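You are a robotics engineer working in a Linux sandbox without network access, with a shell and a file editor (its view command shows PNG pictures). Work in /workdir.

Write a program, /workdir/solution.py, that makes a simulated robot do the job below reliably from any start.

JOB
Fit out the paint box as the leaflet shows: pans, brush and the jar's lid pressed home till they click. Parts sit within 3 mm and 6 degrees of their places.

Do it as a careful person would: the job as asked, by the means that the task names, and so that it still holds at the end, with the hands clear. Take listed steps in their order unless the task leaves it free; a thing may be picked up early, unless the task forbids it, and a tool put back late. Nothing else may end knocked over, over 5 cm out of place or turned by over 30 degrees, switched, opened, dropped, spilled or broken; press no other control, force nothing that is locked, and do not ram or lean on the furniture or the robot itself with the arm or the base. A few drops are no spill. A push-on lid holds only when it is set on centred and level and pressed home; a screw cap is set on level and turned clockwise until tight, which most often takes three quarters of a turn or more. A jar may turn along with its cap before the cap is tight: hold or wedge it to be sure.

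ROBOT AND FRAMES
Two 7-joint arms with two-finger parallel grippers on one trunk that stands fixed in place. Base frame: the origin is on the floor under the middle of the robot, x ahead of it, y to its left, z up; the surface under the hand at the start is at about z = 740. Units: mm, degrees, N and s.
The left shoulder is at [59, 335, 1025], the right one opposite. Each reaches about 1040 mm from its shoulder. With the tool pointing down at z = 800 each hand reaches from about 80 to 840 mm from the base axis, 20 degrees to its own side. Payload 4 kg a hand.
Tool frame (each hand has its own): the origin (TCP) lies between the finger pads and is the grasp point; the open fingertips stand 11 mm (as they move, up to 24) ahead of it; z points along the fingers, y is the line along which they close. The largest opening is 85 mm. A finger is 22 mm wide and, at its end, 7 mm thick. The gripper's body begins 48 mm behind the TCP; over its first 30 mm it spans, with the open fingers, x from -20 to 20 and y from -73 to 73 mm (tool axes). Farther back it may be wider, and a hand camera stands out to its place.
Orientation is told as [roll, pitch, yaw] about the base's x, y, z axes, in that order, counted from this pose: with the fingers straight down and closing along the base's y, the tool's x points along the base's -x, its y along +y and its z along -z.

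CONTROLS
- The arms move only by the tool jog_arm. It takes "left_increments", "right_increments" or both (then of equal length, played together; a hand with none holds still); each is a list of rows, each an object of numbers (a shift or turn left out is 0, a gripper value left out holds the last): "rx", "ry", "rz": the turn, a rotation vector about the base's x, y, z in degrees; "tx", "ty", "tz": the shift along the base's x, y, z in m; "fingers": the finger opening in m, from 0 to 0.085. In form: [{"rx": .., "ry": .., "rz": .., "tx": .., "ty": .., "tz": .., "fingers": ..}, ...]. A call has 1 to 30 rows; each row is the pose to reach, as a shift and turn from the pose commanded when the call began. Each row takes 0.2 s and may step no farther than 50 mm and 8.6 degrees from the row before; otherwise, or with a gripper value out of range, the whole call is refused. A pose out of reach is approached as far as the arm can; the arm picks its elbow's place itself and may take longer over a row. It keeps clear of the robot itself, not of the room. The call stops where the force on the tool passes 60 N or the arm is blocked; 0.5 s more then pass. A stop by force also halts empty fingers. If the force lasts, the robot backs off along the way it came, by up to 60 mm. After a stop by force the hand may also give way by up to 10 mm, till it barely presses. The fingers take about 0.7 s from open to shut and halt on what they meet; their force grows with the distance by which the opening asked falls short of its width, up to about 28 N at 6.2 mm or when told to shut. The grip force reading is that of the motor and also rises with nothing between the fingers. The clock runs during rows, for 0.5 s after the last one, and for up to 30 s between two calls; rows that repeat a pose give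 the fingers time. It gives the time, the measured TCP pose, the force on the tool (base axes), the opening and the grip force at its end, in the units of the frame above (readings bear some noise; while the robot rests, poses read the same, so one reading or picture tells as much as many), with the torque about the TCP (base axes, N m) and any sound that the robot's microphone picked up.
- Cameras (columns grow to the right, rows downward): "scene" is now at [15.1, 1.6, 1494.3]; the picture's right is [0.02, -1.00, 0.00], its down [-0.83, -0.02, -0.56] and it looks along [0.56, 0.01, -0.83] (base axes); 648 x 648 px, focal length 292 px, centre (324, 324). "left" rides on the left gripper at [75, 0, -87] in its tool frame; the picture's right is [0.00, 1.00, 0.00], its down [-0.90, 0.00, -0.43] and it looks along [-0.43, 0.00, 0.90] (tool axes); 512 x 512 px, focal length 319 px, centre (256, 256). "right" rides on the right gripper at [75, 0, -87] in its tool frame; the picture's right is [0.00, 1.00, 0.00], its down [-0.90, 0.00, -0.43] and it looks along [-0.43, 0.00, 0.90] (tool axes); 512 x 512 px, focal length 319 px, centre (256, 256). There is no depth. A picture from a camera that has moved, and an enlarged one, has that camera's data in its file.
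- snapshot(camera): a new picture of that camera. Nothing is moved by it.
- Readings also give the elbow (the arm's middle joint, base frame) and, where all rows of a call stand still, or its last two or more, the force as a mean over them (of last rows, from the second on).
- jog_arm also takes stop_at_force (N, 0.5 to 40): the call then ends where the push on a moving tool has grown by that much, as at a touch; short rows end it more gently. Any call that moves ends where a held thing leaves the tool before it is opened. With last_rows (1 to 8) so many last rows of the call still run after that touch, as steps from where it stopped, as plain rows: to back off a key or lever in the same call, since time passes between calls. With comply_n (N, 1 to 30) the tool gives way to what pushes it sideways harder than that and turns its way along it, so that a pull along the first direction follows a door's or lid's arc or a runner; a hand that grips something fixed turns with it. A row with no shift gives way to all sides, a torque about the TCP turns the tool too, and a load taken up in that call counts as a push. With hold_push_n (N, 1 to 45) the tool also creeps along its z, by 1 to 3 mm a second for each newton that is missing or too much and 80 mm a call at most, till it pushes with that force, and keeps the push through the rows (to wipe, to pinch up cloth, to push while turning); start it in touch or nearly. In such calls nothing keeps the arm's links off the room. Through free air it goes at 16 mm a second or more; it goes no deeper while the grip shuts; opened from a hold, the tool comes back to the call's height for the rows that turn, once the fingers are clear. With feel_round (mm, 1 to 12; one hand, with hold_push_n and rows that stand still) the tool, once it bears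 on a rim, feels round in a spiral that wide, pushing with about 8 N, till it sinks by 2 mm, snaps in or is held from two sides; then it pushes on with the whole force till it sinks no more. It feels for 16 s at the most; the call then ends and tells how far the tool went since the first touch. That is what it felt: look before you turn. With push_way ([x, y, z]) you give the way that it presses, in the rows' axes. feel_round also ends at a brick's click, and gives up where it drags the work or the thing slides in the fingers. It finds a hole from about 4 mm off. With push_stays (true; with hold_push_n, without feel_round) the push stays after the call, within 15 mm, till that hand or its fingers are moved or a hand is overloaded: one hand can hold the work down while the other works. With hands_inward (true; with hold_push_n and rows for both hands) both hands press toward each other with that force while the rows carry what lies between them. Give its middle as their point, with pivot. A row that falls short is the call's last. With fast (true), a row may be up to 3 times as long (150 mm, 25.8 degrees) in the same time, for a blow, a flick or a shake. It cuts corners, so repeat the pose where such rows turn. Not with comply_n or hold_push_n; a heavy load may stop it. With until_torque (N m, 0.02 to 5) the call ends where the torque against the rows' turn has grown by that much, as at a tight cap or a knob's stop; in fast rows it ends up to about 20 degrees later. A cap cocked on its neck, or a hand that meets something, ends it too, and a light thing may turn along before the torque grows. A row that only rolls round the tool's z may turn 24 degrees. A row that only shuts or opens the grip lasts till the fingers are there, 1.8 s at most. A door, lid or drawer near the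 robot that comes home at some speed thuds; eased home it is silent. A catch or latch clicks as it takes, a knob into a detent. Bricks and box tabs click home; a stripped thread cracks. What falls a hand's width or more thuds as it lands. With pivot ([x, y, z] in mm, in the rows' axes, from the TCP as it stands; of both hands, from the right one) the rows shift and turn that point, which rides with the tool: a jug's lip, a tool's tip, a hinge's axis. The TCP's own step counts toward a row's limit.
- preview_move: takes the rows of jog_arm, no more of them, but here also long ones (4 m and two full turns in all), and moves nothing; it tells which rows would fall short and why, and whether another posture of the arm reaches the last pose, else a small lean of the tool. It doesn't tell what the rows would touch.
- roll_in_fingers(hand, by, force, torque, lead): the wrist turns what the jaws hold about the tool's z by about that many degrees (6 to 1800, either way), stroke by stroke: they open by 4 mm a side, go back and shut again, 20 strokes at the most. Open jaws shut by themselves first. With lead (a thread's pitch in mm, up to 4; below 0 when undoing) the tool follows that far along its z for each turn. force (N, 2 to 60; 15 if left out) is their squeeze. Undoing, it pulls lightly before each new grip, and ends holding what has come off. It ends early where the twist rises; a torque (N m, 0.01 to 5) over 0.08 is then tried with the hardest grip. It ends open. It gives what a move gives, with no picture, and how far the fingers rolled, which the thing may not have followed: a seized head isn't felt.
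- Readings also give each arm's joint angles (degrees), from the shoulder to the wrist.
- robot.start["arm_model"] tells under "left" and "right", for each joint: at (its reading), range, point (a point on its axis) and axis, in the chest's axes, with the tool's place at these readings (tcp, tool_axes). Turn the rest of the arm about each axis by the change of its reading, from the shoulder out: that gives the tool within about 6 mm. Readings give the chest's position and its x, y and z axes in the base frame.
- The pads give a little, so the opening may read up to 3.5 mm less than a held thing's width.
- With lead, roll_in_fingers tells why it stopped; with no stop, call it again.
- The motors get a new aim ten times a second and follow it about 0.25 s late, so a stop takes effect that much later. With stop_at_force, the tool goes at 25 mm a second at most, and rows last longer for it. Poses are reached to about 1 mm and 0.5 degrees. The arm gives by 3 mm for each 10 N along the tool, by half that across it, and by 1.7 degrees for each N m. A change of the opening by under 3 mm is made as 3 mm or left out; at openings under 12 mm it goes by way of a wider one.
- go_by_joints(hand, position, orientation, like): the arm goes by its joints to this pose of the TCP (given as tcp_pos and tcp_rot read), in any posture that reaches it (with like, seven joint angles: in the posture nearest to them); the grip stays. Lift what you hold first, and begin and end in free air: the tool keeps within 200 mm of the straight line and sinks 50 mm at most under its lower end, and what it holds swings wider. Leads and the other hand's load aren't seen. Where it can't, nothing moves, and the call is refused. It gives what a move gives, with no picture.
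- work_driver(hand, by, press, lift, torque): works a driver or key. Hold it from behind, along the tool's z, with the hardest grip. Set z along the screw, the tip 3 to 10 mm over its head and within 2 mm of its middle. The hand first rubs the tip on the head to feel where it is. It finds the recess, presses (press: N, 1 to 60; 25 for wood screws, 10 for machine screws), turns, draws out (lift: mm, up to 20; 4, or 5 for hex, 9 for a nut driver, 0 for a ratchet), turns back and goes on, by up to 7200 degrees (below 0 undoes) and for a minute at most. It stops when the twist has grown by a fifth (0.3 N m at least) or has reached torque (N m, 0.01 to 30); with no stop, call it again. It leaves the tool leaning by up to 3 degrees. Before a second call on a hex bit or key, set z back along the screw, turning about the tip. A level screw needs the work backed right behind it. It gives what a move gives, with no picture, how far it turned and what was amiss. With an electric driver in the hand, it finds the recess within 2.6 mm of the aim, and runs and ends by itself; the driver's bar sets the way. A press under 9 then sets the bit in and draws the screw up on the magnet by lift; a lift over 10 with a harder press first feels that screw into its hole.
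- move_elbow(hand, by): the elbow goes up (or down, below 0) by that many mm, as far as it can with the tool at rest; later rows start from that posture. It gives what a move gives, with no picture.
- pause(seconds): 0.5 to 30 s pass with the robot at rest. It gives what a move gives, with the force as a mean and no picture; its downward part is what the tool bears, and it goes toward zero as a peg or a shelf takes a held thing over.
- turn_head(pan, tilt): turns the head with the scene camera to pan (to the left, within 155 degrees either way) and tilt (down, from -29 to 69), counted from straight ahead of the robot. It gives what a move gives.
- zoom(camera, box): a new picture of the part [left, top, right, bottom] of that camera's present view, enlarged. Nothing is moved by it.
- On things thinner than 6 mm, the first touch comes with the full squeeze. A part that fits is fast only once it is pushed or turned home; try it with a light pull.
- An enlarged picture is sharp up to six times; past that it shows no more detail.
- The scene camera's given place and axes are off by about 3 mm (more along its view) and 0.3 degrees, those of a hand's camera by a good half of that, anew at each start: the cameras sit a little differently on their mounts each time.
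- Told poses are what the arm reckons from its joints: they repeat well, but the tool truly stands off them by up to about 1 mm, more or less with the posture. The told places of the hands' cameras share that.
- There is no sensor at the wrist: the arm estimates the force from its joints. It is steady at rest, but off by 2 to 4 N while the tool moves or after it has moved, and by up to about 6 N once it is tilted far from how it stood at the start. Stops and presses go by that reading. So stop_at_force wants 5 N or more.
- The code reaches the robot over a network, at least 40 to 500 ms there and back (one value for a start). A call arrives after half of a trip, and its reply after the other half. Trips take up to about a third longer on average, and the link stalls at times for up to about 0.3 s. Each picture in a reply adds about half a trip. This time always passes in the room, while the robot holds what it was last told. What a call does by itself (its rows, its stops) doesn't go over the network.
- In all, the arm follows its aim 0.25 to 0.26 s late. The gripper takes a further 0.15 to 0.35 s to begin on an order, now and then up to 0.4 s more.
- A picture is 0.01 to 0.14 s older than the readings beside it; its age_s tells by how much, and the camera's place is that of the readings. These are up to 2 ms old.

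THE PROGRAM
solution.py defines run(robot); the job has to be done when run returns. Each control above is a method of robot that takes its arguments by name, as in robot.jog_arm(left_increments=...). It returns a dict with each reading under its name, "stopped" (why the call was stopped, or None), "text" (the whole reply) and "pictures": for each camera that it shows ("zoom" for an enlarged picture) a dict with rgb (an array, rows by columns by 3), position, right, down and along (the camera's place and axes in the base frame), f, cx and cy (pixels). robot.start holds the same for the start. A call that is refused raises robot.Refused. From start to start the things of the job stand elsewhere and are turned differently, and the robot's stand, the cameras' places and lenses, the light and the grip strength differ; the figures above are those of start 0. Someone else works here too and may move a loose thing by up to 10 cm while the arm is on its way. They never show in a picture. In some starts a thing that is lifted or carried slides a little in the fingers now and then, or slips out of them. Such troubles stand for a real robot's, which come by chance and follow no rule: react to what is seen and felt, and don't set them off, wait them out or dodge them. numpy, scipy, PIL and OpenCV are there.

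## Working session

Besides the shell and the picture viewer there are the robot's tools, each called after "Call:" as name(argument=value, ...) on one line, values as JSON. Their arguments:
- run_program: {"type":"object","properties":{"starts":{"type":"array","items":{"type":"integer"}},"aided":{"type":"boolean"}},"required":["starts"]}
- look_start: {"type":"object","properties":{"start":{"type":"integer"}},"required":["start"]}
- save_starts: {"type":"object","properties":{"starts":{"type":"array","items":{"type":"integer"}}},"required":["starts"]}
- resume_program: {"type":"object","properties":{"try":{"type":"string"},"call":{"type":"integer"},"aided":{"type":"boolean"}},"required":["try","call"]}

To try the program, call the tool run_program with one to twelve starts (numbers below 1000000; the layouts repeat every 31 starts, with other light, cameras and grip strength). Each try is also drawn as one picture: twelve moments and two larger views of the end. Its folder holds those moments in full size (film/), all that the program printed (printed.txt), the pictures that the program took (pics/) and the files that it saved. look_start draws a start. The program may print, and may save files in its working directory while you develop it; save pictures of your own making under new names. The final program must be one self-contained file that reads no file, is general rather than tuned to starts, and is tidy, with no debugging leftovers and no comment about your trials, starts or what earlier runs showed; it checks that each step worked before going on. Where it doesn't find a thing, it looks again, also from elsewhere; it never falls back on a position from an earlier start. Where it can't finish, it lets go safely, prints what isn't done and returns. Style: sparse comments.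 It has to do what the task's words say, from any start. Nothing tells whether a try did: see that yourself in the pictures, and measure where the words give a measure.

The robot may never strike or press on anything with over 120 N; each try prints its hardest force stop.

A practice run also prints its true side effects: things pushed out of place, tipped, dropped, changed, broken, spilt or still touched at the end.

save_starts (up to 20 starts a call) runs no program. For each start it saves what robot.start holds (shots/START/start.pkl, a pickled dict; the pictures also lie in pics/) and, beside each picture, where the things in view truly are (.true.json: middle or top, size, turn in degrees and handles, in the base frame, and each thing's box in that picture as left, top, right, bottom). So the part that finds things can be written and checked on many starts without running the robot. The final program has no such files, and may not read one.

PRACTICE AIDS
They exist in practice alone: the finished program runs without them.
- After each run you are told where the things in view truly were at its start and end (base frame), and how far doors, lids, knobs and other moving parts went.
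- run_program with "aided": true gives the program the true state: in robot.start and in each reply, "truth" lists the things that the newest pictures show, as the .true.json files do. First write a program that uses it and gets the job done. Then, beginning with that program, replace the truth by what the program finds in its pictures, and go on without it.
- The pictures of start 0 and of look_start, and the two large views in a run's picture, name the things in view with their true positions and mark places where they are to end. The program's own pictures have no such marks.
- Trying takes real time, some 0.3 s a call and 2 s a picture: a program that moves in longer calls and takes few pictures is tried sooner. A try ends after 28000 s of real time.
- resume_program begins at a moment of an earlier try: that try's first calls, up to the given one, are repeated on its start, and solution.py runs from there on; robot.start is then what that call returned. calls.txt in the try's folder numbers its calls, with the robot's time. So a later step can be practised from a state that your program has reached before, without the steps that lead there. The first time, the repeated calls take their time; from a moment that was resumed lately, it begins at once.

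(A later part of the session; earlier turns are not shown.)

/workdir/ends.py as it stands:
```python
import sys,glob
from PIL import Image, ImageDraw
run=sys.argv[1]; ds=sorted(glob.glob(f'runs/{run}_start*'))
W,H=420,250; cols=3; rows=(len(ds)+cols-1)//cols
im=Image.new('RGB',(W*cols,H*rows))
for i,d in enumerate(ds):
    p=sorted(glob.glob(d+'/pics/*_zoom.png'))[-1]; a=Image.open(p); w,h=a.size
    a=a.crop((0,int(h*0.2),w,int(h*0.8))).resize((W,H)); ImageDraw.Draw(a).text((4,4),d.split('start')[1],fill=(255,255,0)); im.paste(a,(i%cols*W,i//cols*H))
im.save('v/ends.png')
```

Call:
run_program(starts=[152,154,176,161,131,132,133,134,135,136,137,138])

```text
start 152: the program ran to its end; ended at 486 s after 271 calls; force stops 0; side effects: none; picture: runs/033_start152/film.png
truly, at the start (base frame, mm): mixing dish middle [589.0, -308.0, 754.0], turned -87.0 degrees; water jar middle [628.0, -155.0, 765.0], turned -80.0 degrees; paint pan middle [628.0, 261.0, 753.0], turned -96.0 degrees; paint pan middle [755.0, 224.0, 753.0], turned 82.0 degrees; paint pan middle [713.0, 401.0, 753.0], turned 99.0 degrees; paint pan middle [753.0, 344.0, 753.0], turned -54.0 degrees; paint pan middle [621.0, 340.0, 753.0], turned -178.0 degrees; paint pan middle [526.0, 479.0, 747.0], turned 151.0 degrees; paint pan middle [789.0, 416.0, 752.0], turned -144.0 degrees; paint pan middle [481.0, 149.0, 753.0], turned 9.0 degrees; jar lid middle [684.0, -325.0, 751.0], turned -93.0 degrees; travel brush middle [537.0, -200.0, 758.0], turned -90.0 degrees; paint parts board middle [623.0, 60.0, 749.0], turned -90.0 degrees; paint box middle [643.0, 60.0, 753.0], turned -90.0 degrees; paint box leaflet middle [896.0, 45.0, 873.0], turned -91.0 degrees
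truly, at the end (base frame, mm): mixing dish middle [628.0, 123.0, 758.0], turned -90.0 degrees; water jar middle [616.0, -35.0, 769.0], turned -90.0 degrees; paint pan middle [685.0, 175.0, 757.0], turned -90.0 degrees; paint pan middle [685.0, 142.0, 757.0], turned 90.0 degrees; paint pan middle [685.0, 109.0, 757.0], turned 90.0 degrees; paint pan middle [685.0, 76.0, 757.0], turned -90.0 degrees; paint pan middle [685.0, 43.0, 757.0], turned 90.0 degrees; paint pan middle [685.0, 10.0, 757.0], turned 90.0 degrees; paint pan middle [685.0, -23.0, 757.0], turned 90.0 degrees; paint pan middle [685.0, -56.0, 757.0], turned 90.0 degrees; jar lid middle [616.0, -35.0, 787.0], turned -123.0 degrees; travel brush middle [586.0, 98.0, 758.0], turned -90.0 degrees; teal stitched napkin middle [586.0, 652.0, 741.0], its own corners [[718.0, 530.0, 741.0], [709.0, 774.0, 742.0], [463.0, 768.0, 741.0], [471.0, 524.0, 743.0]], 100% lying open
The paint box is fitted out.
calls 271 t 485.9

start 154: the program ran to its end; ended at 524 s after 281 calls; force stops 0; side effects: none; picture: runs/033_start154/film.png
truly, at the start (base frame, mm): mixing dish middle [580.0, -526.0, 748.0], turned 9.0 degrees; water jar middle [628.0, -305.0, 765.0], turned -80.0 degrees; paint pan middle [628.0, 111.0, 753.0], turned -96.0 degrees; paint pan middle [756.0, 51.0, 753.0], turned -172.0 degrees; paint pan middle [670.0, 342.0, 747.0], turned 140.0 degrees; paint pan middle [744.0, 279.0, 753.0], turned -47.0 degrees; paint pan middle [704.0, 155.0, 753.0], turned -53.0 degrees; paint pan middle [529.0, 120.0, 753.0], turned 110.0 degrees; paint pan middle [779.0, 195.0, 753.0], turned -38.0 degrees; paint pan middle [495.0, -65.0, 753.0], turned 38.0 degrees; jar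 lid middle [591.0, -411.0, 752.0], turned 118.0 degrees; travel brush middle [537.0, -350.0, 758.0], turned -90.0 degrees; paint parts board middle [623.0, -90.0, 749.0], turned -90.0 degrees; paint box middle [643.0, -90.0, 753.0], turned -90.0 degrees; teal stitched napkin middle [586.0, 502.0, 741.0], its own corners [[718.0, 381.0, 741.0], [709.0, 625.0, 742.0], [462.0, 618.0, 741.0], [471.0, 374.0, 743.0]], 100% lying open
truly, at the end (base frame, mm): mixing dish middle [628.0, -28.0, 758.0], turned 90.0 degrees; water jar middle [617.0, -185.0, 769.0], turned -90.0 degrees; paint pan middle [686.0, 25.0, 757.0], turned -90.0 degrees; paint pan middle [686.0, -8.0, 757.0], turned 90.0 degrees; paint pan middle [686.0, -41.0, 757.0], turned 90.0 degrees; paint pan middle [686.0, -74.0, 757.0], turned -90.0 degrees; paint pan middle [686.0, -107.0, 757.0], turned -90.0 degrees; paint pan middle [686.0, -140.0, 757.0], turned 90.0 degrees; paint pan middle [686.0, -173.0, 757.0], turned -90.0 degrees; paint pan middle [686.0, -206.0, 757.0], turned 90.0 degrees; jar lid middle [617.0, -185.0, 787.0], turned 148.0 degrees; travel brush middle [587.0, -52.0, 758.0], turned -90.0 degrees; teal stitched napkin middle [586.0, 502.0, 741.0], its own corners [[718.0, 381.0, 741.0], [709.0, 625.0, 742.0], [462.0, 618.0, 741.0], [471.0, 374.0, 743.0]], 100% lying open
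The paint box is fitted out.
calls 281 t 523.0

start 176: the program ran to its end; ended at 486 s after 289 calls; force stops 0; side effects: none; picture: runs/033_start176/film.png
truly, at the start (base frame, mm): mixing dish middle [798.0, -250.0, 752.0], turned 76.0 degrees; water jar middle [614.0, -119.0, 765.0], turned -11.0 degrees; paint pan middle [634.0, 245.0, 753.0], turned 43.0 degrees; paint pan middle [765.0, 167.0, 753.0], turned -168.0 degrees; paint pan middle [524.0, 169.0, 753.0], turned -42.0 degrees; paint pan middle [790.0, 352.0, 752.0], turned -101.0 degrees; paint pan middle [502.0, 233.0, 753.0], turned 121.0 degrees; paint pan middle [486.0, 453.0, 751.0], turned 110.0 degrees; paint pan middle [768.0, 434.0, 753.0], turned 55.0 degrees; paint pan middle [541.0, 365.0, 753.0], turned 84.0 degrees; jar lid middle [644.0, -302.0, 752.0], turned -97.0 degrees; travel brush middle [537.0, -200.0, 758.0], turned -90.0 degrees; paint parts board middle [623.0, 60.0, 749.0], turned -90.0 degrees; paint box middle [643.0, 60.0, 753.0], turned -90.0 degrees; teal stitched napkin middle [586.0, 652.0, 741.0], its own corners [[718.0, 531.0, 741.0], [709.0, 775.0, 742.0], [462.0, 768.0, 741.0], [471.0, 524.0, 743.0]], 100% lying open; paint box leaflet middle [893.0, 60.0, 873.0], turned -90.0 degrees
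truly, at the end (base frame, mm): mixing dish middle [629.0, 121.0, 758.0], turned 90.0 degrees; water jar middle [618.0, -35.0, 769.0], turned 90.0 degrees; paint pan middle [686.0, 175.0, 757.0], turned 90.0 degrees; paint pan middle [686.0, 142.0, 757.0], turned 90.0 degrees; paint pan middle [686.0, 109.0, 757.0], turned -90.0 degrees; paint pan middle [686.0, 76.0, 757.0], turned 90.0 degrees; paint pan middle [686.0, 43.0, 757.0], turned 90.0 degrees; paint pan middle [686.0, 10.0, 757.0], turned 90.0 degrees; paint pan middle [686.0, -23.0, 757.0], turned -90.0 degrees; paint pan middle [686.0, -56.0, 757.0], turned 90.0 degrees; jar lid middle [618.0, -35.0, 787.0], turned 24.0 degrees; travel brush middle [587.0, 97.0, 758.0], turned -90.0 degrees; teal stitched napkin middle [586.0, 652.0, 741.0], its own corners [[718.0, 531.0, 741.0], [709.0, 775.0, 742.0], [462.0, 768.0, 741.0], [471.0, 524.0, 743.0]], 100% lying open
pan 1: the part slipped out of the fingers
pan 1: pan 1 isn't between the fingers as it should be
pan 7: the part slipped out of the fingers
The paint box is fitted out.
calls 289 t 485.9

start 161: the program ran to its end; ended at 462 s after 271 calls; force stops 0; side effects: none; picture: runs/033_start161/film.png
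truly, at the start (base frame, mm): mixing dish middle [785.0, -346.0, 754.0], turned 118.0 degrees; water jar middle [611.0, -242.0, 765.0], turned -20.0 degrees; paint pan middle [616.0, 148.0, 753.0], turned -74.0 degrees; paint pan middle [760.0, 65.0, 753.0], turned 165.0 degrees; paint pan middle [708.0, 192.0, 753.0], turned 81.0 degrees; paint pan middle [794.0, 255.0, 751.0], turned 38.0 degrees; paint pan middle [687.0, 354.0, 751.0], turned -115.0 degrees; paint pan middle [526.0, 102.0, 753.0], turned -135.0 degrees; paint pan middle [782.0, 356.0, 751.0], turned -143.0 degrees; paint pan middle [476.0, 12.0, 753.0], turned -77.0 degrees; jar lid middle [595.0, -344.0, 752.0], turned 93.0 degrees; travel brush middle [537.0, -300.0, 758.0], turned -90.0 degrees; paint parts board middle [623.0, -40.0, 749.0], turned -90.0 degrees; paint box middle [643.0, -40.0, 753.0], turned -90.0 degrees; teal stitched napkin middle [586.0, 552.0, 741.0], its own corners [[718.0, 431.0, 741.0], [709.0, 675.0, 742.0], [462.0, 668.0, 741.0], [471.0, 424.0, 743.0]], 100% lying open
truly, at the end (base frame, mm): mixing dish middle [628.0, 23.0, 758.0], turned -90.0 degrees; water jar middle [618.0, -134.0, 769.0], turned 90.0 degrees; paint pan middle [686.0, 77.0, 757.0], turned -90.0 degrees; paint pan middle [686.0, 44.0, 757.0], turned 90.0 degrees; paint pan middle [686.0, 11.0, 757.0], turned 90.0 degrees; paint pan middle [686.0, -22.0, 757.0], turned -90.0 degrees; paint pan middle [686.0, -55.0, 757.0], turned -90.0 degrees; paint pan middle [686.0, -88.0, 757.0], turned -90.0 degrees; paint pan middle [686.0, -121.0, 757.0], turned 90.0 degrees; paint pan middle [686.0, -154.0, 757.0], turned -90.0 degrees; jar lid middle [618.0, -134.0, 787.0], turned -147.0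 degrees; travel brush middle [587.0, -1.0, 758.0], turned -90.0 degrees; teal stitched napkin middle [586.0, 552.0, 741.0], its own corners [[718.0, 431.0, 741.0], [709.0, 675.0, 742.0], [462.0, 668.0, 741.0], [471.0, 424.0, 743.0]], 100% lying open
The paint box is fitted out.
calls 271 t 461.6

start 131: the program ran to its end; ended at 442 s after 264 calls; force stops 0; side effects: none; picture: runs/033_start131/film.png
truly, at the start (base frame, mm): mixing dish middle [775.0, -270.0, 754.0], turned -110.0 degrees; water jar middle [702.0, -140.0, 765.0], turned 125.0 degrees; paint pan middle [710.0, 254.0, 753.0], turned 163.0 degrees; paint pan middle [806.0, 156.0, 753.0], turned -78.0 degrees; paint pan middle [515.0, 346.0, 753.0], turned -49.0 degrees; paint pan middle [769.0, 362.0, 753.0], turned -143.0 degrees; paint pan middle [714.0, 452.0, 751.0], turned -22.0 degrees; paint pan middle [656.0, 450.0, 751.0], turned -101.0 degrees; paint pan middle [838.0, 384.0, 752.0], turned -143.0 degrees; paint pan middle [544.0, 199.0, 753.0], turned 116.0 degrees; jar lid middle [632.0, -293.0, 752.0], turned 140.0 degrees; travel brush middle [587.0, -200.0, 758.0], turned -90.0 degrees; paint parts board middle [673.0, 60.0, 749.0], turned -90.0 degrees; paint box middle [693.0, 60.0, 753.0], turned -90.0 degrees
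truly, at the end (base frame, mm): mixing dish middle [678.0, 122.0, 758.0], turned -90.0 degrees; water jar middle [668.0, -35.0, 769.0], turned 90.0 degrees; paint pan middle [736.0, 175.0, 757.0], turned 90.0 degrees; paint pan middle [736.0, 142.0, 757.0], turned -90.0 degrees; paint pan middle [736.0, 109.0, 757.0], turned -90.0 degrees; paint pan middle [736.0, 76.0, 757.0], turned 90.0 degrees; paint pan middle [736.0, 43.0, 757.0], turned -90.0 degrees; paint pan middle [736.0, 10.0, 757.0], turned -90.0 degrees; paint pan middle [736.0, -23.0, 757.0], turned 90.0 degrees; paint pan middle [736.0, -56.0, 757.0], turned 90.0 degrees; jar lid middle [668.0, -35.0, 787.0], turned -115.0 degrees; travel brush middle [637.0, 97.0, 758.0], turned -90.0 degrees; teal stitched napkin middle [636.0, 652.0, 741.0], its own corners [[768.0, 530.0, 741.0], [759.0, 774.0, 742.0], [513.0, 768.0, 741.0], [521.0, 524.0, 743.0]], 100% lying open
The paint box is fitted out.
calls 264 t 441.6

start 132: the program ran to its end; ended at 424 s after 233 calls; force stops 0; side effects: none; picture: runs/033_start132/film.png
truly, at the start (base frame, mm): mixing dish middle [732.0, -215.0, 754.0], turned 88.0 degrees; water jar middle [643.0, -198.0, 765.0], turned 166.0 degrees; paint pan middle [755.0, 189.0, 753.0], turned 157.0 degrees; paint pan middle [759.0, 85.0, 753.0], turned 147.0 degrees; paint pan middle [538.0, -43.0, 753.0], turned -6.0 degrees; paint pan middle [724.0, 373.0, 753.0], turned 83.0 degrees; paint pan middle [467.0, 167.0, 753.0], turned 41.0 degrees; paint pan middle [578.0, 316.0, 753.0], turned -157.0 degrees; paint pan middle [756.0, 303.0, 753.0], turned 57.0 degrees; paint pan middle [465.0, 264.0, 753.0], turned -52.0 degrees; jar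 lid middle [588.0, -363.0, 752.0], turned 69.0 degrees; travel brush middle [537.0, -250.0, 758.0], turned -90.0 degrees; paint parts board middle [623.0, 10.0, 749.0], turned -90.0 degrees; paint box middle [643.0, 10.0, 753.0], turned -90.0 degrees
truly, at the end (base frame, mm): mixing dish middle [628.0, 72.0, 758.0], turned 90.0 degrees; water jar middle [618.0, -84.0, 769.0], turned -90.0 degrees; paint pan middle [686.0, 126.0, 757.0], turned 90.0 degrees; paint pan middle [686.0, 93.0, 757.0], turned 90.0 degrees; paint pan middle [686.0, 60.0, 757.0], turned -90.0 degrees; paint pan middle [686.0, 27.0, 757.0], turned 90.0 degrees; paint pan middle [686.0, -6.0, 757.0], turned 90.0 degrees; paint pan middle [686.0, -39.0, 757.0], turned 90.0 degrees; paint pan middle [686.0, -72.0, 757.0], turned -90.0 degrees; paint pan middle [686.0, -105.0, 757.0], turned -90.0 degrees; jar lid middle [618.0, -84.0, 787.0], turned 158.0 degrees; travel brush middle [587.0, 49.0, 758.0], turned -90.0 degrees; teal stitched napkin middle [586.0, 602.0, 741.0], its own corners [[718.0, 480.0, 741.0], [709.0, 724.0, 742.0], [463.0, 718.0, 741.0], [471.0, 474.0, 743.0]], 100% lying open
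The paint box is fitted out.
calls 233 t 423.9

start 133: the program ran to its end; ended at 490 s after 267 calls; force stops 0; side effects: none; picture: runs/033_start133/film.png
truly, at the start (base frame, mm): mixing dish middle [797.0, -249.0, 753.0], turned 133.0 degrees; water jar middle [619.0, -120.0, 765.0], turned 104.0 degrees; paint pan middle [672.0, 269.0, 753.0], turned -102.0 degrees; paint pan middle [733.0, 256.0, 753.0], turned 94.0 degrees; paint pan middle [585.0, 455.0, 751.0], turned 134.0 degrees; paint pan middle [797.0, 368.0, 751.0], turned 80.0 degrees; paint pan middle [485.0, 325.0, 753.0], turned -147.0 degrees; paint pan middle [527.0, 161.0, 753.0], turned -43.0 degrees; paint pan middle [774.0, 448.0, 752.0], turned 135.0 degrees; paint pan middle [519.0, 89.0, 753.0], turned 16.0 degrees; jar lid middle [699.0, -289.0, 752.0], turned -81.0 degrees; travel brush middle [537.0, -200.0, 758.0], turned -90.0 degrees; paint parts board middle [623.0, 60.0, 749.0], turned -90.0 degrees; paint box middle [643.0, 60.0, 753.0], turned -90.0 degrees; teal stitched napkin middle [586.0, 652.0, 741.0], its own corners [[718.0, 531.0, 741.0], [709.0, 775.0, 742.0], [462.0, 768.0, 741.0], [471.0, 524.0, 743.0]], 100% lying open
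truly, at the end (base frame, mm): mixing dish middle [627.0, 122.0, 758.0], turned -90.0 degrees; water jar middle [617.0, -35.0, 769.0], turned -180.0 degrees; paint pan middle [685.0, 175.0, 757.0], turned -90.0 degrees; paint pan middle [685.0, 142.0, 757.0], turned 89.0 degrees; paint pan middle [685.0, 109.0, 757.0], turned 90.0 degrees; paint pan middle [685.0, 76.0, 757.0], turned -90.0 degrees; paint pan middle [685.0, 43.0, 757.0], turned 90.0 degrees; paint pan middle [685.0, 10.0, 757.0], turned -90.0 degrees; paint pan middle [685.0, -23.0, 757.0], turned 90.0 degrees; paint pan middle [685.0, -56.0, 757.0], turned 90.0 degrees; jar lid middle [617.0, -35.0, 787.0], turned 39.0 degrees; travel brush middle [586.0, 97.0, 758.0], turned -90.0 degrees; teal stitched napkin middle [586.0, 652.0, 741.0], its own corners [[718.0, 531.0, 741.0], [709.0, 775.0, 742.0], [462.0, 768.0, 741.0], [471.0, 524.0, 743.0]], 100% lying open
jar: jar isn't where it was
The paint box is fitted out.
calls 267 t 489.8

start 134: the program ran to its end; ended at 523 s after 267 calls; force stops 0; side effects: none; picture: runs/033_start134/film.png
truly, at the start (base frame, mm): mixing dish middle [799.0, -329.0, 753.0], turned 9.0 degrees; water jar middle [698.0, -237.0, 765.0], turned 44.0 degrees; paint pan middle [628.0, 161.0, 753.0], turned -96.0 degrees; paint pan middle [688.0, 171.0, 753.0], turned -6.0 degrees; paint pan middle [475.0, 351.0, 751.0], turned -138.0 degrees; paint pan middle [743.0, 349.0, 751.0], turned 59.0 degrees; paint pan middle [661.0, 303.0, 753.0], turned 75.0 degrees; paint pan middle [498.0, 278.0, 753.0], turned -15.0 degrees; paint pan middle [788.0, 211.0, 752.0], turned -119.0 degrees; paint pan middle [607.0, 382.0, 747.0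], turned 74.0 degrees; jar lid middle [617.0, -364.0, 752.0], turned 31.0 degrees; travel brush middle [537.0, -300.0, 758.0], turned -90.0 degrees; teal stitched napkin middle [586.0, 552.0, 741.0], its own corners [[718.0, 431.0, 741.0], [709.0, 675.0, 742.0], [462.0, 668.0, 741.0], [471.0, 424.0, 743.0]], 100% lying open; paint parts board middle [623.0, -40.0, 749.0], turned -90.0 degrees; paint box middle [643.0, -40.0, 753.0], turned -90.0 degrees
truly, at the end (base frame, mm): mixing dish middle [628.0, 23.0, 758.0], turned 90.0 degrees; water jar middle [618.0, -134.0, 769.0], turned 0.0 degrees; paint pan middle [686.0, 76.0, 757.0], turned -90.0 degrees; paint pan middle [686.0, 43.0, 757.0], turned -90.0 degrees; paint pan middle [686.0, 10.0, 757.0], turned 90.0 degrees; paint pan middle [686.0, -23.0, 757.0], turned 90.0 degrees; paint pan middle [686.0, -56.0, 757.0], turned 90.0 degrees; paint pan middle [686.0, -89.0, 757.0], turned -90.0 degrees; paint pan middle [686.0, -122.0, 757.0], turned 90.0 degrees; paint pan middle [686.0, -155.0, 757.0], turned 90.0 degrees; jar lid middle [618.0, -134.0, 787.0], turned 152.0 degrees; travel brush middle [587.0, -2.0, 758.0], turned -90.0 degrees; teal stitched napkin middle [586.0, 552.0, 741.0], its own corners [[718.0, 431.0, 741.0], [709.0, 675.0, 742.0], [462.0, 668.0, 741.0], [471.0, 424.0, 743.0]], 100% lying open
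pan 1: pan 1 isn't between the fingers as it should be
The paint box is fitted out.
calls 267 t 522.5

start 135: the program ran to its end; ended at 645 s after 344 calls; force stops 0; side effects: none; picture: runs/033_start135/film.png
truly, at the start (base frame, mm): mixing dish middle [709.0, -397.0, 754.0], turned 1.0 degrees; water jar middle [628.0, -243.0, 765.0], turned 115.0 degrees; paint pan middle [650.0, 174.0, 753.0], turned -1.0 degrees; paint pan middle [746.0, 174.0, 753.0], turned -95.0 degrees; paint pan middle [468.0, 86.0, 753.0], turned -152.0 degrees; paint pan middle [759.0, 292.0, 753.0], turned 151.0 degrees; paint pan middle [654.0, 236.0, 753.0], turned -25.0 degrees; paint pan middle [484.0, 310.0, 753.0], turned 87.0 degrees; paint pan middle [718.0, 223.0, 753.0], turned -83.0 degrees; paint pan middle [586.0, 359.0, 750.0], turned 72.0 degrees; jar lid middle [652.0, -329.0, 752.0], turned 115.0 degrees; travel brush middle [537.0, -300.0, 758.0], turned -90.0 degrees; paint parts board middle [623.0, -40.0, 749.0], turned -90.0 degrees; paint box middle [643.0, -40.0, 753.0], turned -90.0 degrees
truly, at the end (base frame, mm): mixing dish middle [627.0, 22.0, 758.0], turned 90.0 degrees; water jar middle [616.0, -134.0, 769.0], turned 90.0 degrees; paint pan middle [684.0, 76.0, 757.0], turned -90.0 degrees; paint pan middle [684.0, 43.0, 757.0], turned -90.0 degrees; paint pan middle [684.0, 10.0, 757.0], turned -90.0 degrees; paint pan middle [684.0, -23.0, 757.0], turned 90.0 degrees; paint pan middle [684.0, -56.0, 757.0], turned -90.0 degrees; paint pan middle [684.0, -89.0, 757.0], turned 90.0 degrees; paint pan middle [684.0, -122.0, 757.0], turned -90.0 degrees; paint pan middle [684.0, -155.0, 757.0], turned 90.0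 degrees; jar lid middle [616.0, -134.0, 787.0], turned -154.0 degrees; travel brush middle [586.0, -2.0, 758.0], turned -90.0 degrees; teal stitched napkin middle [586.0, 552.0, 741.0], its own corners [[718.0, 431.0, 741.0], [709.0, 675.0, 742.0], [462.0, 668.0, 741.0], [471.0, 424.0, 743.0]], 100% lying open
pan 2: the part slipped out of the fingers
pan 2: the part slipped out of the fingers
pan 7: the part slipped out of the fingers
pan 7: the fingers met something above pan 7
pan 8: pan 8 isn't between the fingers as it should be
The paint box is fitted out.
calls 344 t 644.7

start 136: the program ran to its end; ended at 388 s after 236 calls; force stops 0; side effects: none; picture: runs/033_start136/film.png
truly, at the start (base frame, mm): mixing dish middle [718.0, -295.0, 754.0], turned -94.0 degrees; water jar middle [628.0, -255.0, 765.0], turned -80.0 degrees; paint pan middle [691.0, 152.0, 753.0], turned 22.0 degrees; paint pan middle [747.0, 104.0, 753.0], turned 12.0 degrees; paint pan middle [705.0, 398.0, 747.0], turned -115.0 degrees; paint pan middle [755.0, 323.0, 753.0], turned 92.0 degrees; paint pan middle [607.0, 317.0, 753.0], turned 127.0 degrees; paint pan middle [689.0, 217.0, 753.0], turned -53.0 degrees; paint pan middle [750.0, 200.0, 753.0], turned -154.0 degrees; paint pan middle [546.0, 133.0, 753.0], turned 66.0 degrees; jar lid middle [682.0, -398.0, 752.0], turned 76.0 degrees; travel brush middle [537.0, -300.0, 758.0], turned -90.0 degrees; paint parts board middle [623.0, -40.0, 749.0], turned -90.0 degrees; paint box middle [643.0, -40.0, 753.0], turned -90.0 degrees; paint box leaflet middle [896.0, -50.0, 873.0], turned -90.0 degrees
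truly, at the end (base frame, mm): mixing dish middle [629.0, 22.0, 758.0], turned -90.0 degrees; water jar middle [619.0, -135.0, 769.0], turned 0.0 degrees; paint pan middle [686.0, 75.0, 757.0], turned -90.0 degrees; paint pan middle [686.0, 42.0, 757.0], turned -90.0 degrees; paint pan middle [686.0, 9.0, 757.0], turned -90.0 degrees; paint pan middle [686.0, -24.0, 757.0], turned 90.0 degrees; paint pan middle [686.0, -57.0, 757.0], turned 90.0 degrees; paint pan middle [686.0, -90.0, 757.0], turned -90.0 degrees; paint pan middle [686.0, -123.0, 757.0], turned 90.0 degrees; paint pan middle [686.0, -156.0, 757.0], turned 90.0 degrees; jar lid middle [619.0, -135.0, 787.0], turned 151.0 degrees; travel brush middle [587.0, -3.0, 758.0], turned -90.0 degrees; teal stitched napkin middle [586.0, 552.0, 741.0], its own corners [[718.0, 431.0, 741.0], [709.0, 675.0, 742.0], [462.0, 668.0, 741.0], [471.0, 424.0, 743.0]], 100% lying open
The paint box is fitted out.
calls 236 t 387.9

start 137: the program ran to its end; ended at 507 s after 288 calls; force stops 0; side effects: none; picture: runs/033_start137/film.png
truly, at the start (base frame, mm): mixing dish middle [697.0, -466.0, 754.0], turned 79.0 degrees; water jar middle [632.0, -327.0, 765.0], turned -63.0 degrees; paint pan middle [612.0, 60.0, 753.0], turned -113.0 degrees; paint pan middle [756.0, 4.0, 753.0], turned 39.0 degrees; paint pan middle [484.0, 137.0, 753.0], turned 154.0 degrees; paint pan middle [782.0, 114.0, 753.0], turned 160.0 degrees; paint pan middle [471.0, 242.0, 753.0], turned 170.0 degrees; paint pan middle [468.0, -44.0, 753.0], turned 111.0 degrees; paint pan middle [752.0, 242.0, 753.0], turned 66.0 degrees; paint pan middle [688.0, 226.0, 753.0], turned -3.0 degrees; jar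 lid middle [624.0, -474.0, 752.0], turned -94.0 degrees; travel brush middle [537.0, -400.0, 758.0], turned -90.0 degrees; paint parts board middle [623.0, -140.0, 749.0], turned -90.0 degrees; paint box middle [643.0, -140.0, 753.0], turned -90.0 degrees; teal stitched napkin middle [586.0, 452.0, 741.0], its own corners [[718.0, 331.0, 741.0], [709.0, 575.0, 742.0], [462.0, 568.0, 741.0], [471.0, 324.0, 743.0]], 100% lying open
truly, at the end (base frame, mm): mixing dish middle [627.0, -78.0, 758.0], turned 90.0 degrees; water jar middle [616.0, -234.0, 769.0], turned 0.0 degrees; paint pan middle [685.0, -24.0, 757.0], turned -90.0 degrees; paint pan middle [685.0, -57.0, 757.0], turned 90.0 degrees; paint pan middle [685.0, -90.0, 757.0], turned 90.0 degrees; paint pan middle [685.0, -123.0, 757.0], turned 90.0 degrees; paint pan middle [685.0, -156.0, 757.0], turned 90.0 degrees; paint pan middle [685.0, -189.0, 757.0], turned 90.0 degrees; paint pan middle [685.0, -222.0, 757.0], turned 90.0 degrees; paint pan middle [685.0, -255.0, 757.0], turned -90.0 degrees; jar lid middle [616.0, -234.0, 787.0], turned -64.0 degrees; travel brush middle [586.0, -101.0, 758.0], turned -90.0 degrees; teal stitched napkin middle [586.0, 452.0, 741.0], its own corners [[718.0, 331.0, 741.0], [709.0, 575.0, 742.0], [462.0, 568.0, 741.0], [471.0, 324.0, 743.0]], 100% lying open
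pan 2: pan 2 isn't between the fingers as it should be
The paint box is fitted out.
calls 288 t 507.2

start 138: the program ran to its end; ended at 552 s after 260 calls; force stops 0; side effects: none; picture: runs/033_start138/film.png
truly, at the start (base frame, mm): mixing dish middle [730.0, -367.0, 754.0], turned 129.0 degrees; water jar middle [628.0, -255.0, 765.0], turned -80.0 degrees; paint pan middle [646.0, 156.0, 753.0], turned -80.0 degrees; paint pan middle [756.0, 71.0, 753.0], turned 32.0 degrees; paint pan middle [465.0, 150.0, 753.0], turned -54.0 degrees; paint pan middle [741.0, 354.0, 751.0], turned 63.0 degrees; paint pan middle [560.0, 234.0, 753.0], turned 118.0 degrees; paint pan middle [657.0, 247.0, 753.0], turned -57.0 degrees; paint pan middle [776.0, 266.0, 753.0], turned -88.0 degrees; paint pan middle [638.0, 354.0, 751.0], turned -176.0 degrees; jar lid middle [592.0, -361.0, 752.0], turned -162.0 degrees; travel brush middle [537.0, -300.0, 758.0], turned -90.0 degrees; paint parts board middle [623.0, -40.0, 749.0], turned -90.0 degrees; paint box middle [643.0, -40.0, 753.0], turned -90.0 degrees
truly, at the end (base frame, mm): mixing dish middle [629.0, 22.0, 758.0], turned 90.0 degrees; water jar middle [618.0, -134.0, 769.0], turned 0.0 degrees; paint pan middle [686.0, 76.0, 757.0], turned -90.0 degrees; paint pan middle [686.0, 43.0, 757.0], turned 90.0 degrees; paint pan middle [686.0, 10.0, 757.0], turned -89.0 degrees; paint pan middle [686.0, -23.0, 757.0], turned 90.0 degrees; paint pan middle [686.0, -56.0, 757.0], turned 90.0 degrees; paint pan middle [686.0, -89.0, 757.0], turned -90.0 degrees; paint pan middle [686.0, -122.0, 757.0], turned -90.0 degrees; paint pan middle [686.0, -155.0, 757.0], turned 90.0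 degrees; jar lid middle [618.0, -134.0, 787.0], turned -42.0 degrees; travel brush middle [587.0, -2.0, 758.0], turned -90.0 degrees; teal stitched napkin middle [586.0, 552.0, 741.0], its own corners [[718.0, 430.0, 741.0], [709.0, 674.0, 742.0], [463.0, 668.0, 741.0], [471.0, 424.0, 743.0]], 100% lying open
pan 4: the part slipped out of the fingers
The paint box is fitted out.
calls 260 t 551.0
```

```bash
cd /workdir; python3 ends.py 033; for s in 176 134 135 137; do echo == $s; grep -n -B9 -A3 "isn't between" runs/033_start$s/log.txt | cut -c1-220 | head -16; done; echo; grep -n -B12 -A12 "isn't where" runs/033_start133/log.txt | cut -c1-200 | head -40
```

```text
== 176
85-  #31 zoom {'camera': 'left', 'box': [179, 175, 333, 329]} 
86-  fit_closely pan 1 [644.46 240.26 760.65  -0.14  -0.65 136.14] q1.00  0.5s
87-  plan left lean 0.0 tcp [ 0.    0.   15.09] w45 op61 yaw 46 spot None 0.1s
88-take ['pan 1', '']
89-  #32 t88 l n1  [644.7, 239.9, 810.3] [0.2, -0.4, 46.3] F [-0.4, 0.2, -0.7] op 61.6  
90-  #33 t91 l n9 {'stop_at_force': 10} [643.6, 240.3, 775.0] [0.1, -0.5, 45.9] F [-0.2, 0.8, -1.6] op 61.6  
91-  #34 t92 l n1  [644.5, 240.2, 776.3] [0.0, -0.5, 45.9] F [-1.2, 0.1, -2.5] op 61.6  
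92-  #35 t93 l n1  [644.5, 240.1, 776.5] [-0.2, -0.7, 46.3] F [-0.2, -1.1, -0.4] op 0.0  
93-  #36 t95 l n1  [644.6, 240.1, 776.5] [-0.2, -0.7, 46.3] F [-0.2, -1.1, -0.5] op 60.8  
94:  take !! pan 1 isn't between the fingers as it should be
95-recover []
96-  #37 t96 l n2  [644.4, 240.2, 821.4] [-0.2, -0.7, 46.3] F [0.3, -0.7, -0.2] op 60.8  
97-approach ['pan 1']
== 134
67-  #21 t93 l n2  [628.2, 162.6, 820.1] [0.0, 0.0, 84.1] F [0.3, -0.3, 0.3] op 61.2  
68-  #22 zoom {'camera': 'left', 'box': [178, 179, 330, 331]} 
69-  fit_closely pan 1 [628.34 161.6  760.27   0.21   0.04  -5.95] q1.00  0.2s
70-  plan left lean 0.0 tcp [ 0.    0.   15.09] w45 op61 yaw 84 spot None 0.0s
71-take ['pan 1', '']
72-  #23 t95 l n1  [628.2, 161.4, 810.3] [0.0, -0.4, 84.2] F [-0.5, 0.8, 0.9] op 61.2  
73-  #24 t97 l n9 {'stop_at_force': 10} [627.6, 161.2, 775.1] [0.1, -0.1, 84.1] F [-1.3, -0.9, 0.6] op 61.2  
74-  #25 t99 l n1  [628.3, 161.1, 775.7] [0.0, 0.1, 84.1] F [0.0, -0.2, 0.3] op 0.0  
75-  #26 t101 l n1  [628.3, 161.2, 775.7] [0.0, 0.1, 84.2] F [-0.1, -0.3, 0.2] op 61.6  
76:  take !! pan 1 isn't between the fingers as it should be
77-recover []
78-  #27 t102 l n2  [628.5, 161.3, 820.2] [0.0, 0.1, 84.1] F [0.5, -0.7, -1.0] op 61.6  
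79-approach ['pan 1']
== 135
402-  #200 t396 l n3  [586.1, 363.4, 818.2] [0.1, 0.0, 72.2] F [-0.6, 0.1, 1.4] op 60.8  
403-  #201 zoom {'camera': 'left', 'box': [175, 176, 332, 333]} 
404-  fit_closely pan 8 [585.86 362.47 756.51   3.13  19.29 161.42] q0.97  0.2s
405-  plan left lean 0.0 tcp [ 0.    0.   15.09] w45 op61 yaw 72 spot [514.41   0.29 179.87] 0.5s
406-take ['pan 8', '']
407-  #202 t399 l n2  [589.6, 372.5, 804.7] [0.0, 13.6, 72.4] F [-0.1, -0.2, 0.5] op 60.8  
408-  #203 t401 l n9 {'stop_at_force': 10} [586.4, 366.2, 771.4] [0.1, 13.5, 72.4] F [-0.4, 0.3, 2.0] op 60.8  
409-  #204 t403 l n1  [586.5, 366.1, 771.4] [0.0, 13.6, 72.4] F [-0.5, 0.3, 2.0] op 0.0  
410-  #205 t405 l n1  [586.4, 366.1, 771.4] [0.0, 13.6, 72.4] F [-0.5, 0.3, 2.1] op 61.6  
411:  take !! pan 8 isn't between the fingers as it should be
412-recover []
413-  #206 t406 l n2  [589.6, 376.2, 815.8] [0.0, 13.6, 72.4] F [-1.1, 0.0, 0.0] op 61.6  
414-approach ['pan 8']
== 137
96-  #39 t103 r n2  [741.7, -7.0, 819.4] [0.1, 16.1, -141.1] F [0.0, 0.0, -1.4] op 60.7  
97-  #40 zoom {'camera': 'right', 'box': [181, 183, 326, 328]} 
98-  fit_closely pan 2 [755.38   2.94 759.72  -1.27  -1.79 128.73] q0.87  0.2s
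99-  plan right lean 12.0 tcp [ 0.    2.99 16.89] w45 op61 yaw -141 spot None 0.0s
100-take ['pan 2', '']
101-  #41 t104 r n1  [746.0, -4.5, 810.0] [0.0, 13.9, -141.2] F [-0.1, -0.8, 0.3] op 60.7  
102-  #42 t107 r n9 {'stop_at_force': 10} [753.2, 1.5, 776.4] [0.4, 13.6, -141.0] F [1.1, 0.7, 1.5] op 60.7  
103-  #43 t109 r n1  [753.3, 1.4, 776.8] [0.4, 13.7, -141.0] F [1.3, 0.8, 1.6] op 0.0  
104-  #44 t110 r n1  [753.3, 1.4, 776.8] [0.4, 13.7, -141.0] F [1.3, 0.8, 1.6] op 61.2  
105:  take !! pan 2 isn't between the fingers as it should be
106-recover []
107-  #45 t111 r n2  [744.5, -6.2, 821.0] [0.4, 13.7, -141.1] F [1.2, -0.1, -0.4] op 61.2  
108-approach ['pan 2']

384-  #210 zoom {'camera': 'right', 'box': [115, 120, 395, 400]} 
385-  fit_closely mixing dish [627.22 121.08 764.7   -0.02  -0.6    0.34] q0.91  0.3s
386-  check mixing dish [ 0.3   0.41 -1.33 -0.03 -0.59  0.1 ] True 3.8s
387-approach ['jar']
388-  #211 t371 r n7  [626.7, -121.9, 903.8] [-0.1, 0.3, -75.4] F [0.6, 0.9, 0.6] op 52.4  
389-  #212 snapshot {'camera': 'right'} 
390-  find_part jar [ 619.21 -121.3   772.76    0.      0.     13.93] s0.32 0.7s
391-  plan right lean 0.0 tcp [0.   0.   9.54] w42 op58 yaw -166 spot None 0.1s
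392-  #213 t374 r n13  [619.2, -121.2, 827.1] [-0.1, -0.4, -166.2] F [1.0, 1.0, 1.5] op 58.5  
393-  #214 zoom {'camera': 'right', 'box': [181, 179, 333, 331]} 
394-  fit_closely jar [ 606.2  -112.73  769.29    0.9   -13.42   -0.56] q0.44  8.7s
395-  find_part !! jar isn't seen
396:  approach !! jar isn't where it was
397-recover []
398-approach ['jar']
399-  #215 t381 r n3  [619.4, -121.4, 903.5] [0.0, 0.0, -166.0] F [0.8, 1.0, -0.5] op 58.5  
400-  #216 snapshot {'camera': 'right'} 
401-  find_part jar [ 595.07 -219.96  772.85    0.      0.     21.09] s0.28 0.5s
402-  plan right lean 0.0 tcp [0.   0.   9.54] w42 op58 yaw -159 spot None 0.0s
403-  #217 t383 r n4  [593.9, -219.2, 827.4] [0.2, 0.1, -158.9] F [0.4, 1.6, 1.3] op 58.5  
404-  #218 zoom {'camera': 'right', 'box': [182, 179, 334, 331]} 
405-  fit_closely jar [ 595.66 -219.3   773.65   -0.1    -0.04   21.29] q0.94  0.1s
406-  plan right lean 0.0 tcp [0.   0.   9.54] w42 op58 yaw -159 spot None 0.0s
407-take ['jar', '']
408-  #219 t384 r n1  [595.9, -219.6, 817.8] [0.2, 0.1, -158.9] F [1.2, 0.0, -0.4] op 58.5  
```

View /workdir/v/ends.png

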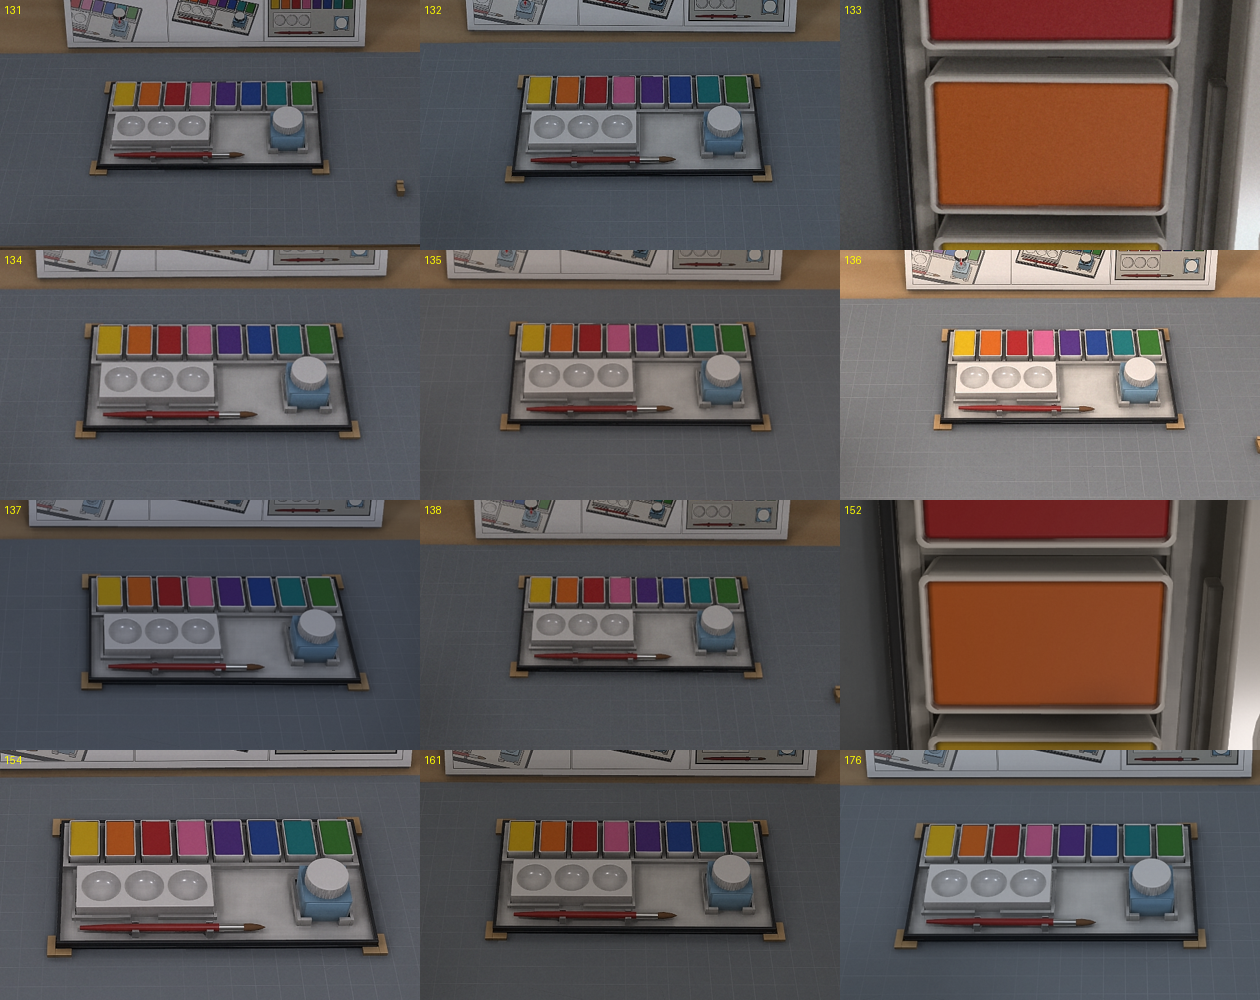

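```bash
cd /workdir; for s in 133 152 131; do ls runs/033_start$s/pics/*.png | wc -l; ls runs/033_start$s/pics/*.png | tail -4; tail -22 runs/033_start$s/log.txt | cut -c1-140 | head -10; done; for s in 176 134 135 137; do echo == $s; grep -A12 "isn't between" runs/033_start$s/log.txt | grep -E "find_part|fit_closely" | head -2| cut -c1-160; done
```

```text
100
runs/033_start133/pics/298_left.png
runs/033_start133/pics/300_zoom.png
runs/033_start133/pics/302_left.png
runs/033_start133/pics/305_zoom.png
  insp pan 3 [ 2.09  1.34  0.08 -0.04 -0.32 -0.5 ] 0.81
  insp pan 2 [ 2.38  1.87  0.09  0.44 -0.4  -0.96] 0.83
  insp pan 1 [ 2.66  2.21  0.1   0.22 -0.4  -0.67] 0.78
approach ['pan 1']
  #259 t466 l n13  [684.2, 174.0, 893.4] [0.1, -0.1, 90.0] F [2.5, -0.4, 1.2] op 85.1  
  #260 snapshot {'camera': 'left'} 
  find_part pan 1 [684.2  175.92 759.55   0.     0.    -0.32] s0.55 0.5s
  find_part pan 2 [683.91 142.11 760.07   0.     0.    -0.22] s0.60 0.2s
  plan None 8.7s
  #261 t475 l n2  [684.6, 176.4, 834.5] [0.0, -0.1, 90.0] F [1.1, -1.5, 0.8] op 85.1  
99
runs/033_start152/pics/302_left.png
runs/033_start152/pics/304_zoom.png
runs/033_start152/pics/306_left.png
runs/033_start152/pics/308_zoom.png
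  insp pan 3 [ 2.11  1.46  0.07 -0.13 -0.28 -0.14] 0.74
  insp pan 2 [ 2.6   2.06  0.09  0.3  -0.47 -0.21] 0.8
  insp pan 1 [ 2.95  2.48  0.1   0.1  -0.35 -0.29] 0.69
approach ['pan 1']
  #263 t462 l n13  [685.0, 175.3, 893.0] [0.4, -0.3, 90.2] F [-0.2, -1.9, -0.6] op 85.1  
  #264 snapshot {'camera': 'left'} 
  find_part pan 1 [684.7  176.57 759.54   0.     0.    -0.06] s0.57 1.0s
  find_part pan 2 [684.41 142.79 760.07   0.     0.     0.07] s0.61 0.4s
  plan None 7.5s
  #265 t470 l n2  [684.3, 175.6, 835.1] [0.0, 0.2, 90.1] F [-0.5, -0.1, -1.2] op 85.1  
93
runs/033_start131/pics/292_zoom.png
runs/033_start131/pics/297_right.png
runs/033_start131/pics/298_zoom.png
runs/033_start131/pics/300_zoom.png
  #260 t436 r n3  [667.1, -37.1, 851.6] [0.0, 0.2, -90.1] F [0.8, -2.2, 0.4] op 44.1  
  #261 snapshot {'camera': 'right'} 
  fit_box (array([693.87,  57.84, 746.08,  -0.01,  -0.01,   0.  ]), 0.62) 0.2s
  #262 zoom {'camera': 'right', 'box': [189, 190, 319, 320]} 
  fit_closely lid [667.77 -36.46 792.69  -0.22  -0.41   0.  ] q0.91  0.1s
  check lid [-0.59 -0.   -0.7  -0.21 -0.4  -0.  ] True 3.1s
recover []
inspect []
  #263 t442 r n16  [420.2, -500.2, 950.4] [0.1, 0.1, -90.1] F [1.4, -0.9, 0.4] op 85.2  
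  #264 zoom {'camera': 'scene', 'box': [244, 261, 373, 390]} 
== 176
  find_part pan 1 [732.65 239.8  759.12   0.     0.   138.81] s0.40 1.8s
  find_part pan 2 [767.1  168.11 759.44   0.     0.   102.04] s0.59 0.7s
== 134
  find_part pan 1 [620.7  232.48 759.4    0.     0.     0.38] s0.59 0.5s
  find_part pan 2 [688.61 172.11 759.21   0.     0.    84.3 ] s0.67 0.4s
== 135
  find_part pan 8 [608.91 388.2  758.66   0.     0.     2.11] s0.38 0.3s
  fit_closely pan 8 [609.58 389.66 754.05   0.17   0.26   2.15] q1.00  0.1s
== 137
  find_part pan 2 [721.33  90.28 759.83   0.     0.   130.43] s0.62 0.4s
  find_part pan 4 [781.51 113.11 759.52   0.     0.    70.04] s0.46 0.2s
```

```bash
cd /workdir; for s in 133 152 131 136 137; do echo == $s; grep -m1 -E "fit_box" runs/033_start$s/log.txt | cut -c1-140; grep mount_from runs/033_start$s/log.txt | tail -1| cut -c1-170; grep -A16 -m1 "^inspect" runs/033_start$s/log.txt | grep -E "fit_box|insp " | cut -c1-140; done
```

```text
== 133
  fit_box (array([638.34,  59.46, 752.72,   0.22,   0.18,  -0.01]), 0.77) 0.9s
  mount_from (array([-0.2 ,  0.28, -2.65,  0.06, -0.16, -0.06]), array([642.4 ,  59.32, 746.  ,   0.  ,   0.  ,   0.15])) 0.3s
  fit_box (array([647.54,  58.2 , 746.03,  -0.01,   0.  ,   0.37]), 0.48) 0.3s
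  insp lid [-0.37 -0.17  0.03 -0.09 -0.59 -0.  ] 0.96
  insp mixing dish [ 1.14  2.43  0.11  0.39 -0.71 -0.06] 0.92
  insp brush [ 0.37  1.85  0.08  0.67 -0.26 -0.8 ] 0.71
  insp pan 8 [ 0.57 -1.    0.03  0.18 -0.18 -0.12] 0.82
  insp pan 7 [ 0.69 -0.75  0.01 -0.01 -0.17 -0.65] 0.9
  insp pan 6 [ 0.98 -0.16  0.05  0.05 -0.2  -0.12] 0.88
  insp pan 5 [ 1.28  0.53  0.04  0.14 -0.3   0.06] 0.85
  insp pan 4 [ 1.58  0.9   0.09 -0.   -0.58 -0.37] 0.82
  insp pan 3 [ 2.14  1.37  0.08 -0.03 -0.33 -0.49] 0.81
  insp pan 2 [ 2.42  1.93  0.1   0.46 -0.38 -1.01] 0.82
  insp pan 1 [ 2.73  2.28  0.1   0.22 -0.4  -0.81] 0.79
== 152
  fit_box (array([643.53,  63.05, 749.78,   0.49,  -0.03,   0.08]), 0.75) 2.2s
  mount_from (array([ 0.01,  1.31,  3.67,  0.11, -0.02,  0.  ]), array([642.21,  59.34, 746.  ,   0.  ,   0.  ,  -0.06])) 0.3s
  fit_box (array([645.18,  59.16, 746.02,  -0.01,  -0.  ,   0.1 ]), 0.45) 0.3s
  insp lid [-1.44 -0.33 -0.   -0.02 -0.78 -0.  ] 0.97
  insp mixing dish [ 1.01  2.34  0.11  0.5  -0.86 -0.12] 0.9
  insp brush [ 0.35  1.61  0.08  0.62 -0.27  0.04] 0.8
  insp pan 8 [ 0.48 -1.11  0.02  0.19 -0.15  0.48] 0.8
  insp pan 7 [ 0.61 -0.6   0.01  0.03 -0.04 -0.28] 0.8
  insp pan 6 [ 1.15 -0.02  0.02 -0.   -0.06 -0.3 ] 0.76
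  insp pan 5 [1.56 0.59 0.03 0.1  0.03 0.05] 0.74
  insp pan 4 [ 1.75  0.86  0.09 -0.   -0.78 -0.16] 0.87
  insp pan 3 [ 2.11  1.43  0.07 -0.13 -0.29 -0.22] 0.74
  insp pan 2 [ 2.56  2.03  0.09  0.3  -0.46 -0.33] 0.79
  insp pan 1 [ 2.95  2.44  0.1   0.13 -0.35 -0.34] 0.69
== 131
  fit_box (array([689.98,  61.09, 747.64,  -0.05,   0.4 ,   0.24]), 0.8) 0.3s
  mount_from (array([ 1.72,  1.17, -1.8 ,  0.17, -0.15, -0.07]), array([692.75,  58.86, 746.  ,   0.  ,   0.  ,  -0.03])) 0.3s
  fit_box (array([694.83,  58.38, 746.05,  -0.  ,  -0.01,   0.16]), 0.58) 0.3s
  insp lid [ 0.46 -0.22  0.   -0.12 -0.18  0.  ] 0.96
  insp mixing dish [ 0.91  0.77  0.02 -0.02 -0.34  0.14] 0.96
  insp brush [ 0.36  0.24 -0.02 -0.23 -0.19 -0.77] 0.75
  insp pan 8 [ 1.77 -0.65  0.05  0.24  0.13  0.61] 0.78
  insp pan 7 [ 1.66 -0.74  0.04 -0.11  0.11 -0.2 ] 0.84
  insp pan 6 [ 1.5  -0.32  0.04 -0.03  0.05 -0.13] 0.87
  insp pan 5 [ 1.16  0.03  0.03  0.07 -0.09  0.54] 0.81
  insp pan 4 [ 1.34  0.09  0.07 -0.15 -0.45 -0.25] 0.89
  insp pan 3 [ 1.37  0.38  0.04 -0.1  -0.04 -0.5 ] 0.9
  insp pan 2 [ 1.43  0.64  0.04  0.15 -0.16 -0.2 ] 0.88
  insp pan 1 [ 1.45  0.6   0.04 -0.02 -0.19  0.03] 0.72
== 136
  fit_box (array([640.12, -42.8 , 748.89,  -0.18,   0.2 ,   0.13]), 0.8) 0.9s
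  mount_from (array([-0.14, -1.49, -1.99,  0.03,  0.01,  0.01]), array([642.2 , -39.95, 746.  ,   0.  ,   0.  ,   0.09])) 0.3s
  fit_box (array([646.59, -40.6 , 746.03,  -0.  ,   0.01,   0.04]), 0.51) 0.6s
  insp lid [-0.16 -0.53 -0.01 -0.25 -0.3   0.  ] 0.95
  insp mixing dish [-0.58  0.64 -0.   -0.09 -0.6   0.19] 0.97
  insp brush [-0.38 -0.06 -0.03  0.01 -0.2  -0.26] 0.75
  insp pan 8 [ 0.61 -1.46  0.02 -0.17  0.01  0.03] 0.79
  insp pan 7 [ 0.37 -1.19 -0.   -0.05  0.22  0.12] 0.81
  insp pan 6 [ 0.25 -0.69  0.01  0.13  0.13  0.21] 0.83
  insp pan 5 [ 0.16 -0.36  0.01  0.2   0.12  0.47] 0.82
  insp pan 4 [ 0.04 -0.3   0.03 -0.18 -0.53 -0.3 ] 0.85
  insp pan 3 [-0.03  0.19  0.03  0.02 -0.12  0.13] 0.87
  insp pan 2 [ 0.05  0.53  0.02  0.17 -0.22  0.22] 0.92
  insp pan 1 [-0.04  0.64  0.02 -0.18 -0.22 -0.23] 0.89
== 137
  fit_box (array([ 638.24, -145.62,  745.62,   -0.1 ,    0.55,   -0.24]), 0.84) 2.3s
  mount_from (array([ 0.34,  2.85,  1.06, -0.09,  0.23,  0.1 ]), array([ 642.54, -140.83,  746.  ,    0.  ,    0.  ,   -0.12])) 0.3s
  fit_box (array([ 641.6 , -140.51,  746.  ,    0.  ,   -0.02,   -0.26]), 0.63) 0.3s
  insp lid [ 0.28  0.63 -0.04 -0.14 -0.08  0.  ] 0.92
  insp mixing dish [ 0.58  0.11 -0.06  0.18 -0.01  0.41] 0.94
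  insp brush [ 0.47  0.58  0.    0.11 -0.21 -0.42] 0.65
  insp pan 8 [ 0.96 -0.07  0.02  0.16  0.14  0.08] 0.69
  insp pan 7 [ 0.79 -0.27  0.01  0.14 -0.01 -0.08] 0.84
  insp pan 6 [ 0.68 -0.21  0.01  0.08 -0.16  0.02] 0.8
  insp pan 5 [ 0.58 -0.15  0.01 -0.   -0.2  -0.09] 0.78
  insp pan 4 [ 0.91  0.    0.03 -0.23 -0.12 -0.33] 0.9
  insp pan 3 [1.15 0.14 0.02 0.21 0.21 0.12] 0.84
  insp pan 2 [ 1.03  0.19  0.03  0.27 -0.08  0.29] 0.88
  insp pan 1 [1.   0.03 0.01 0.12 0.03 0.24] 0.9
```

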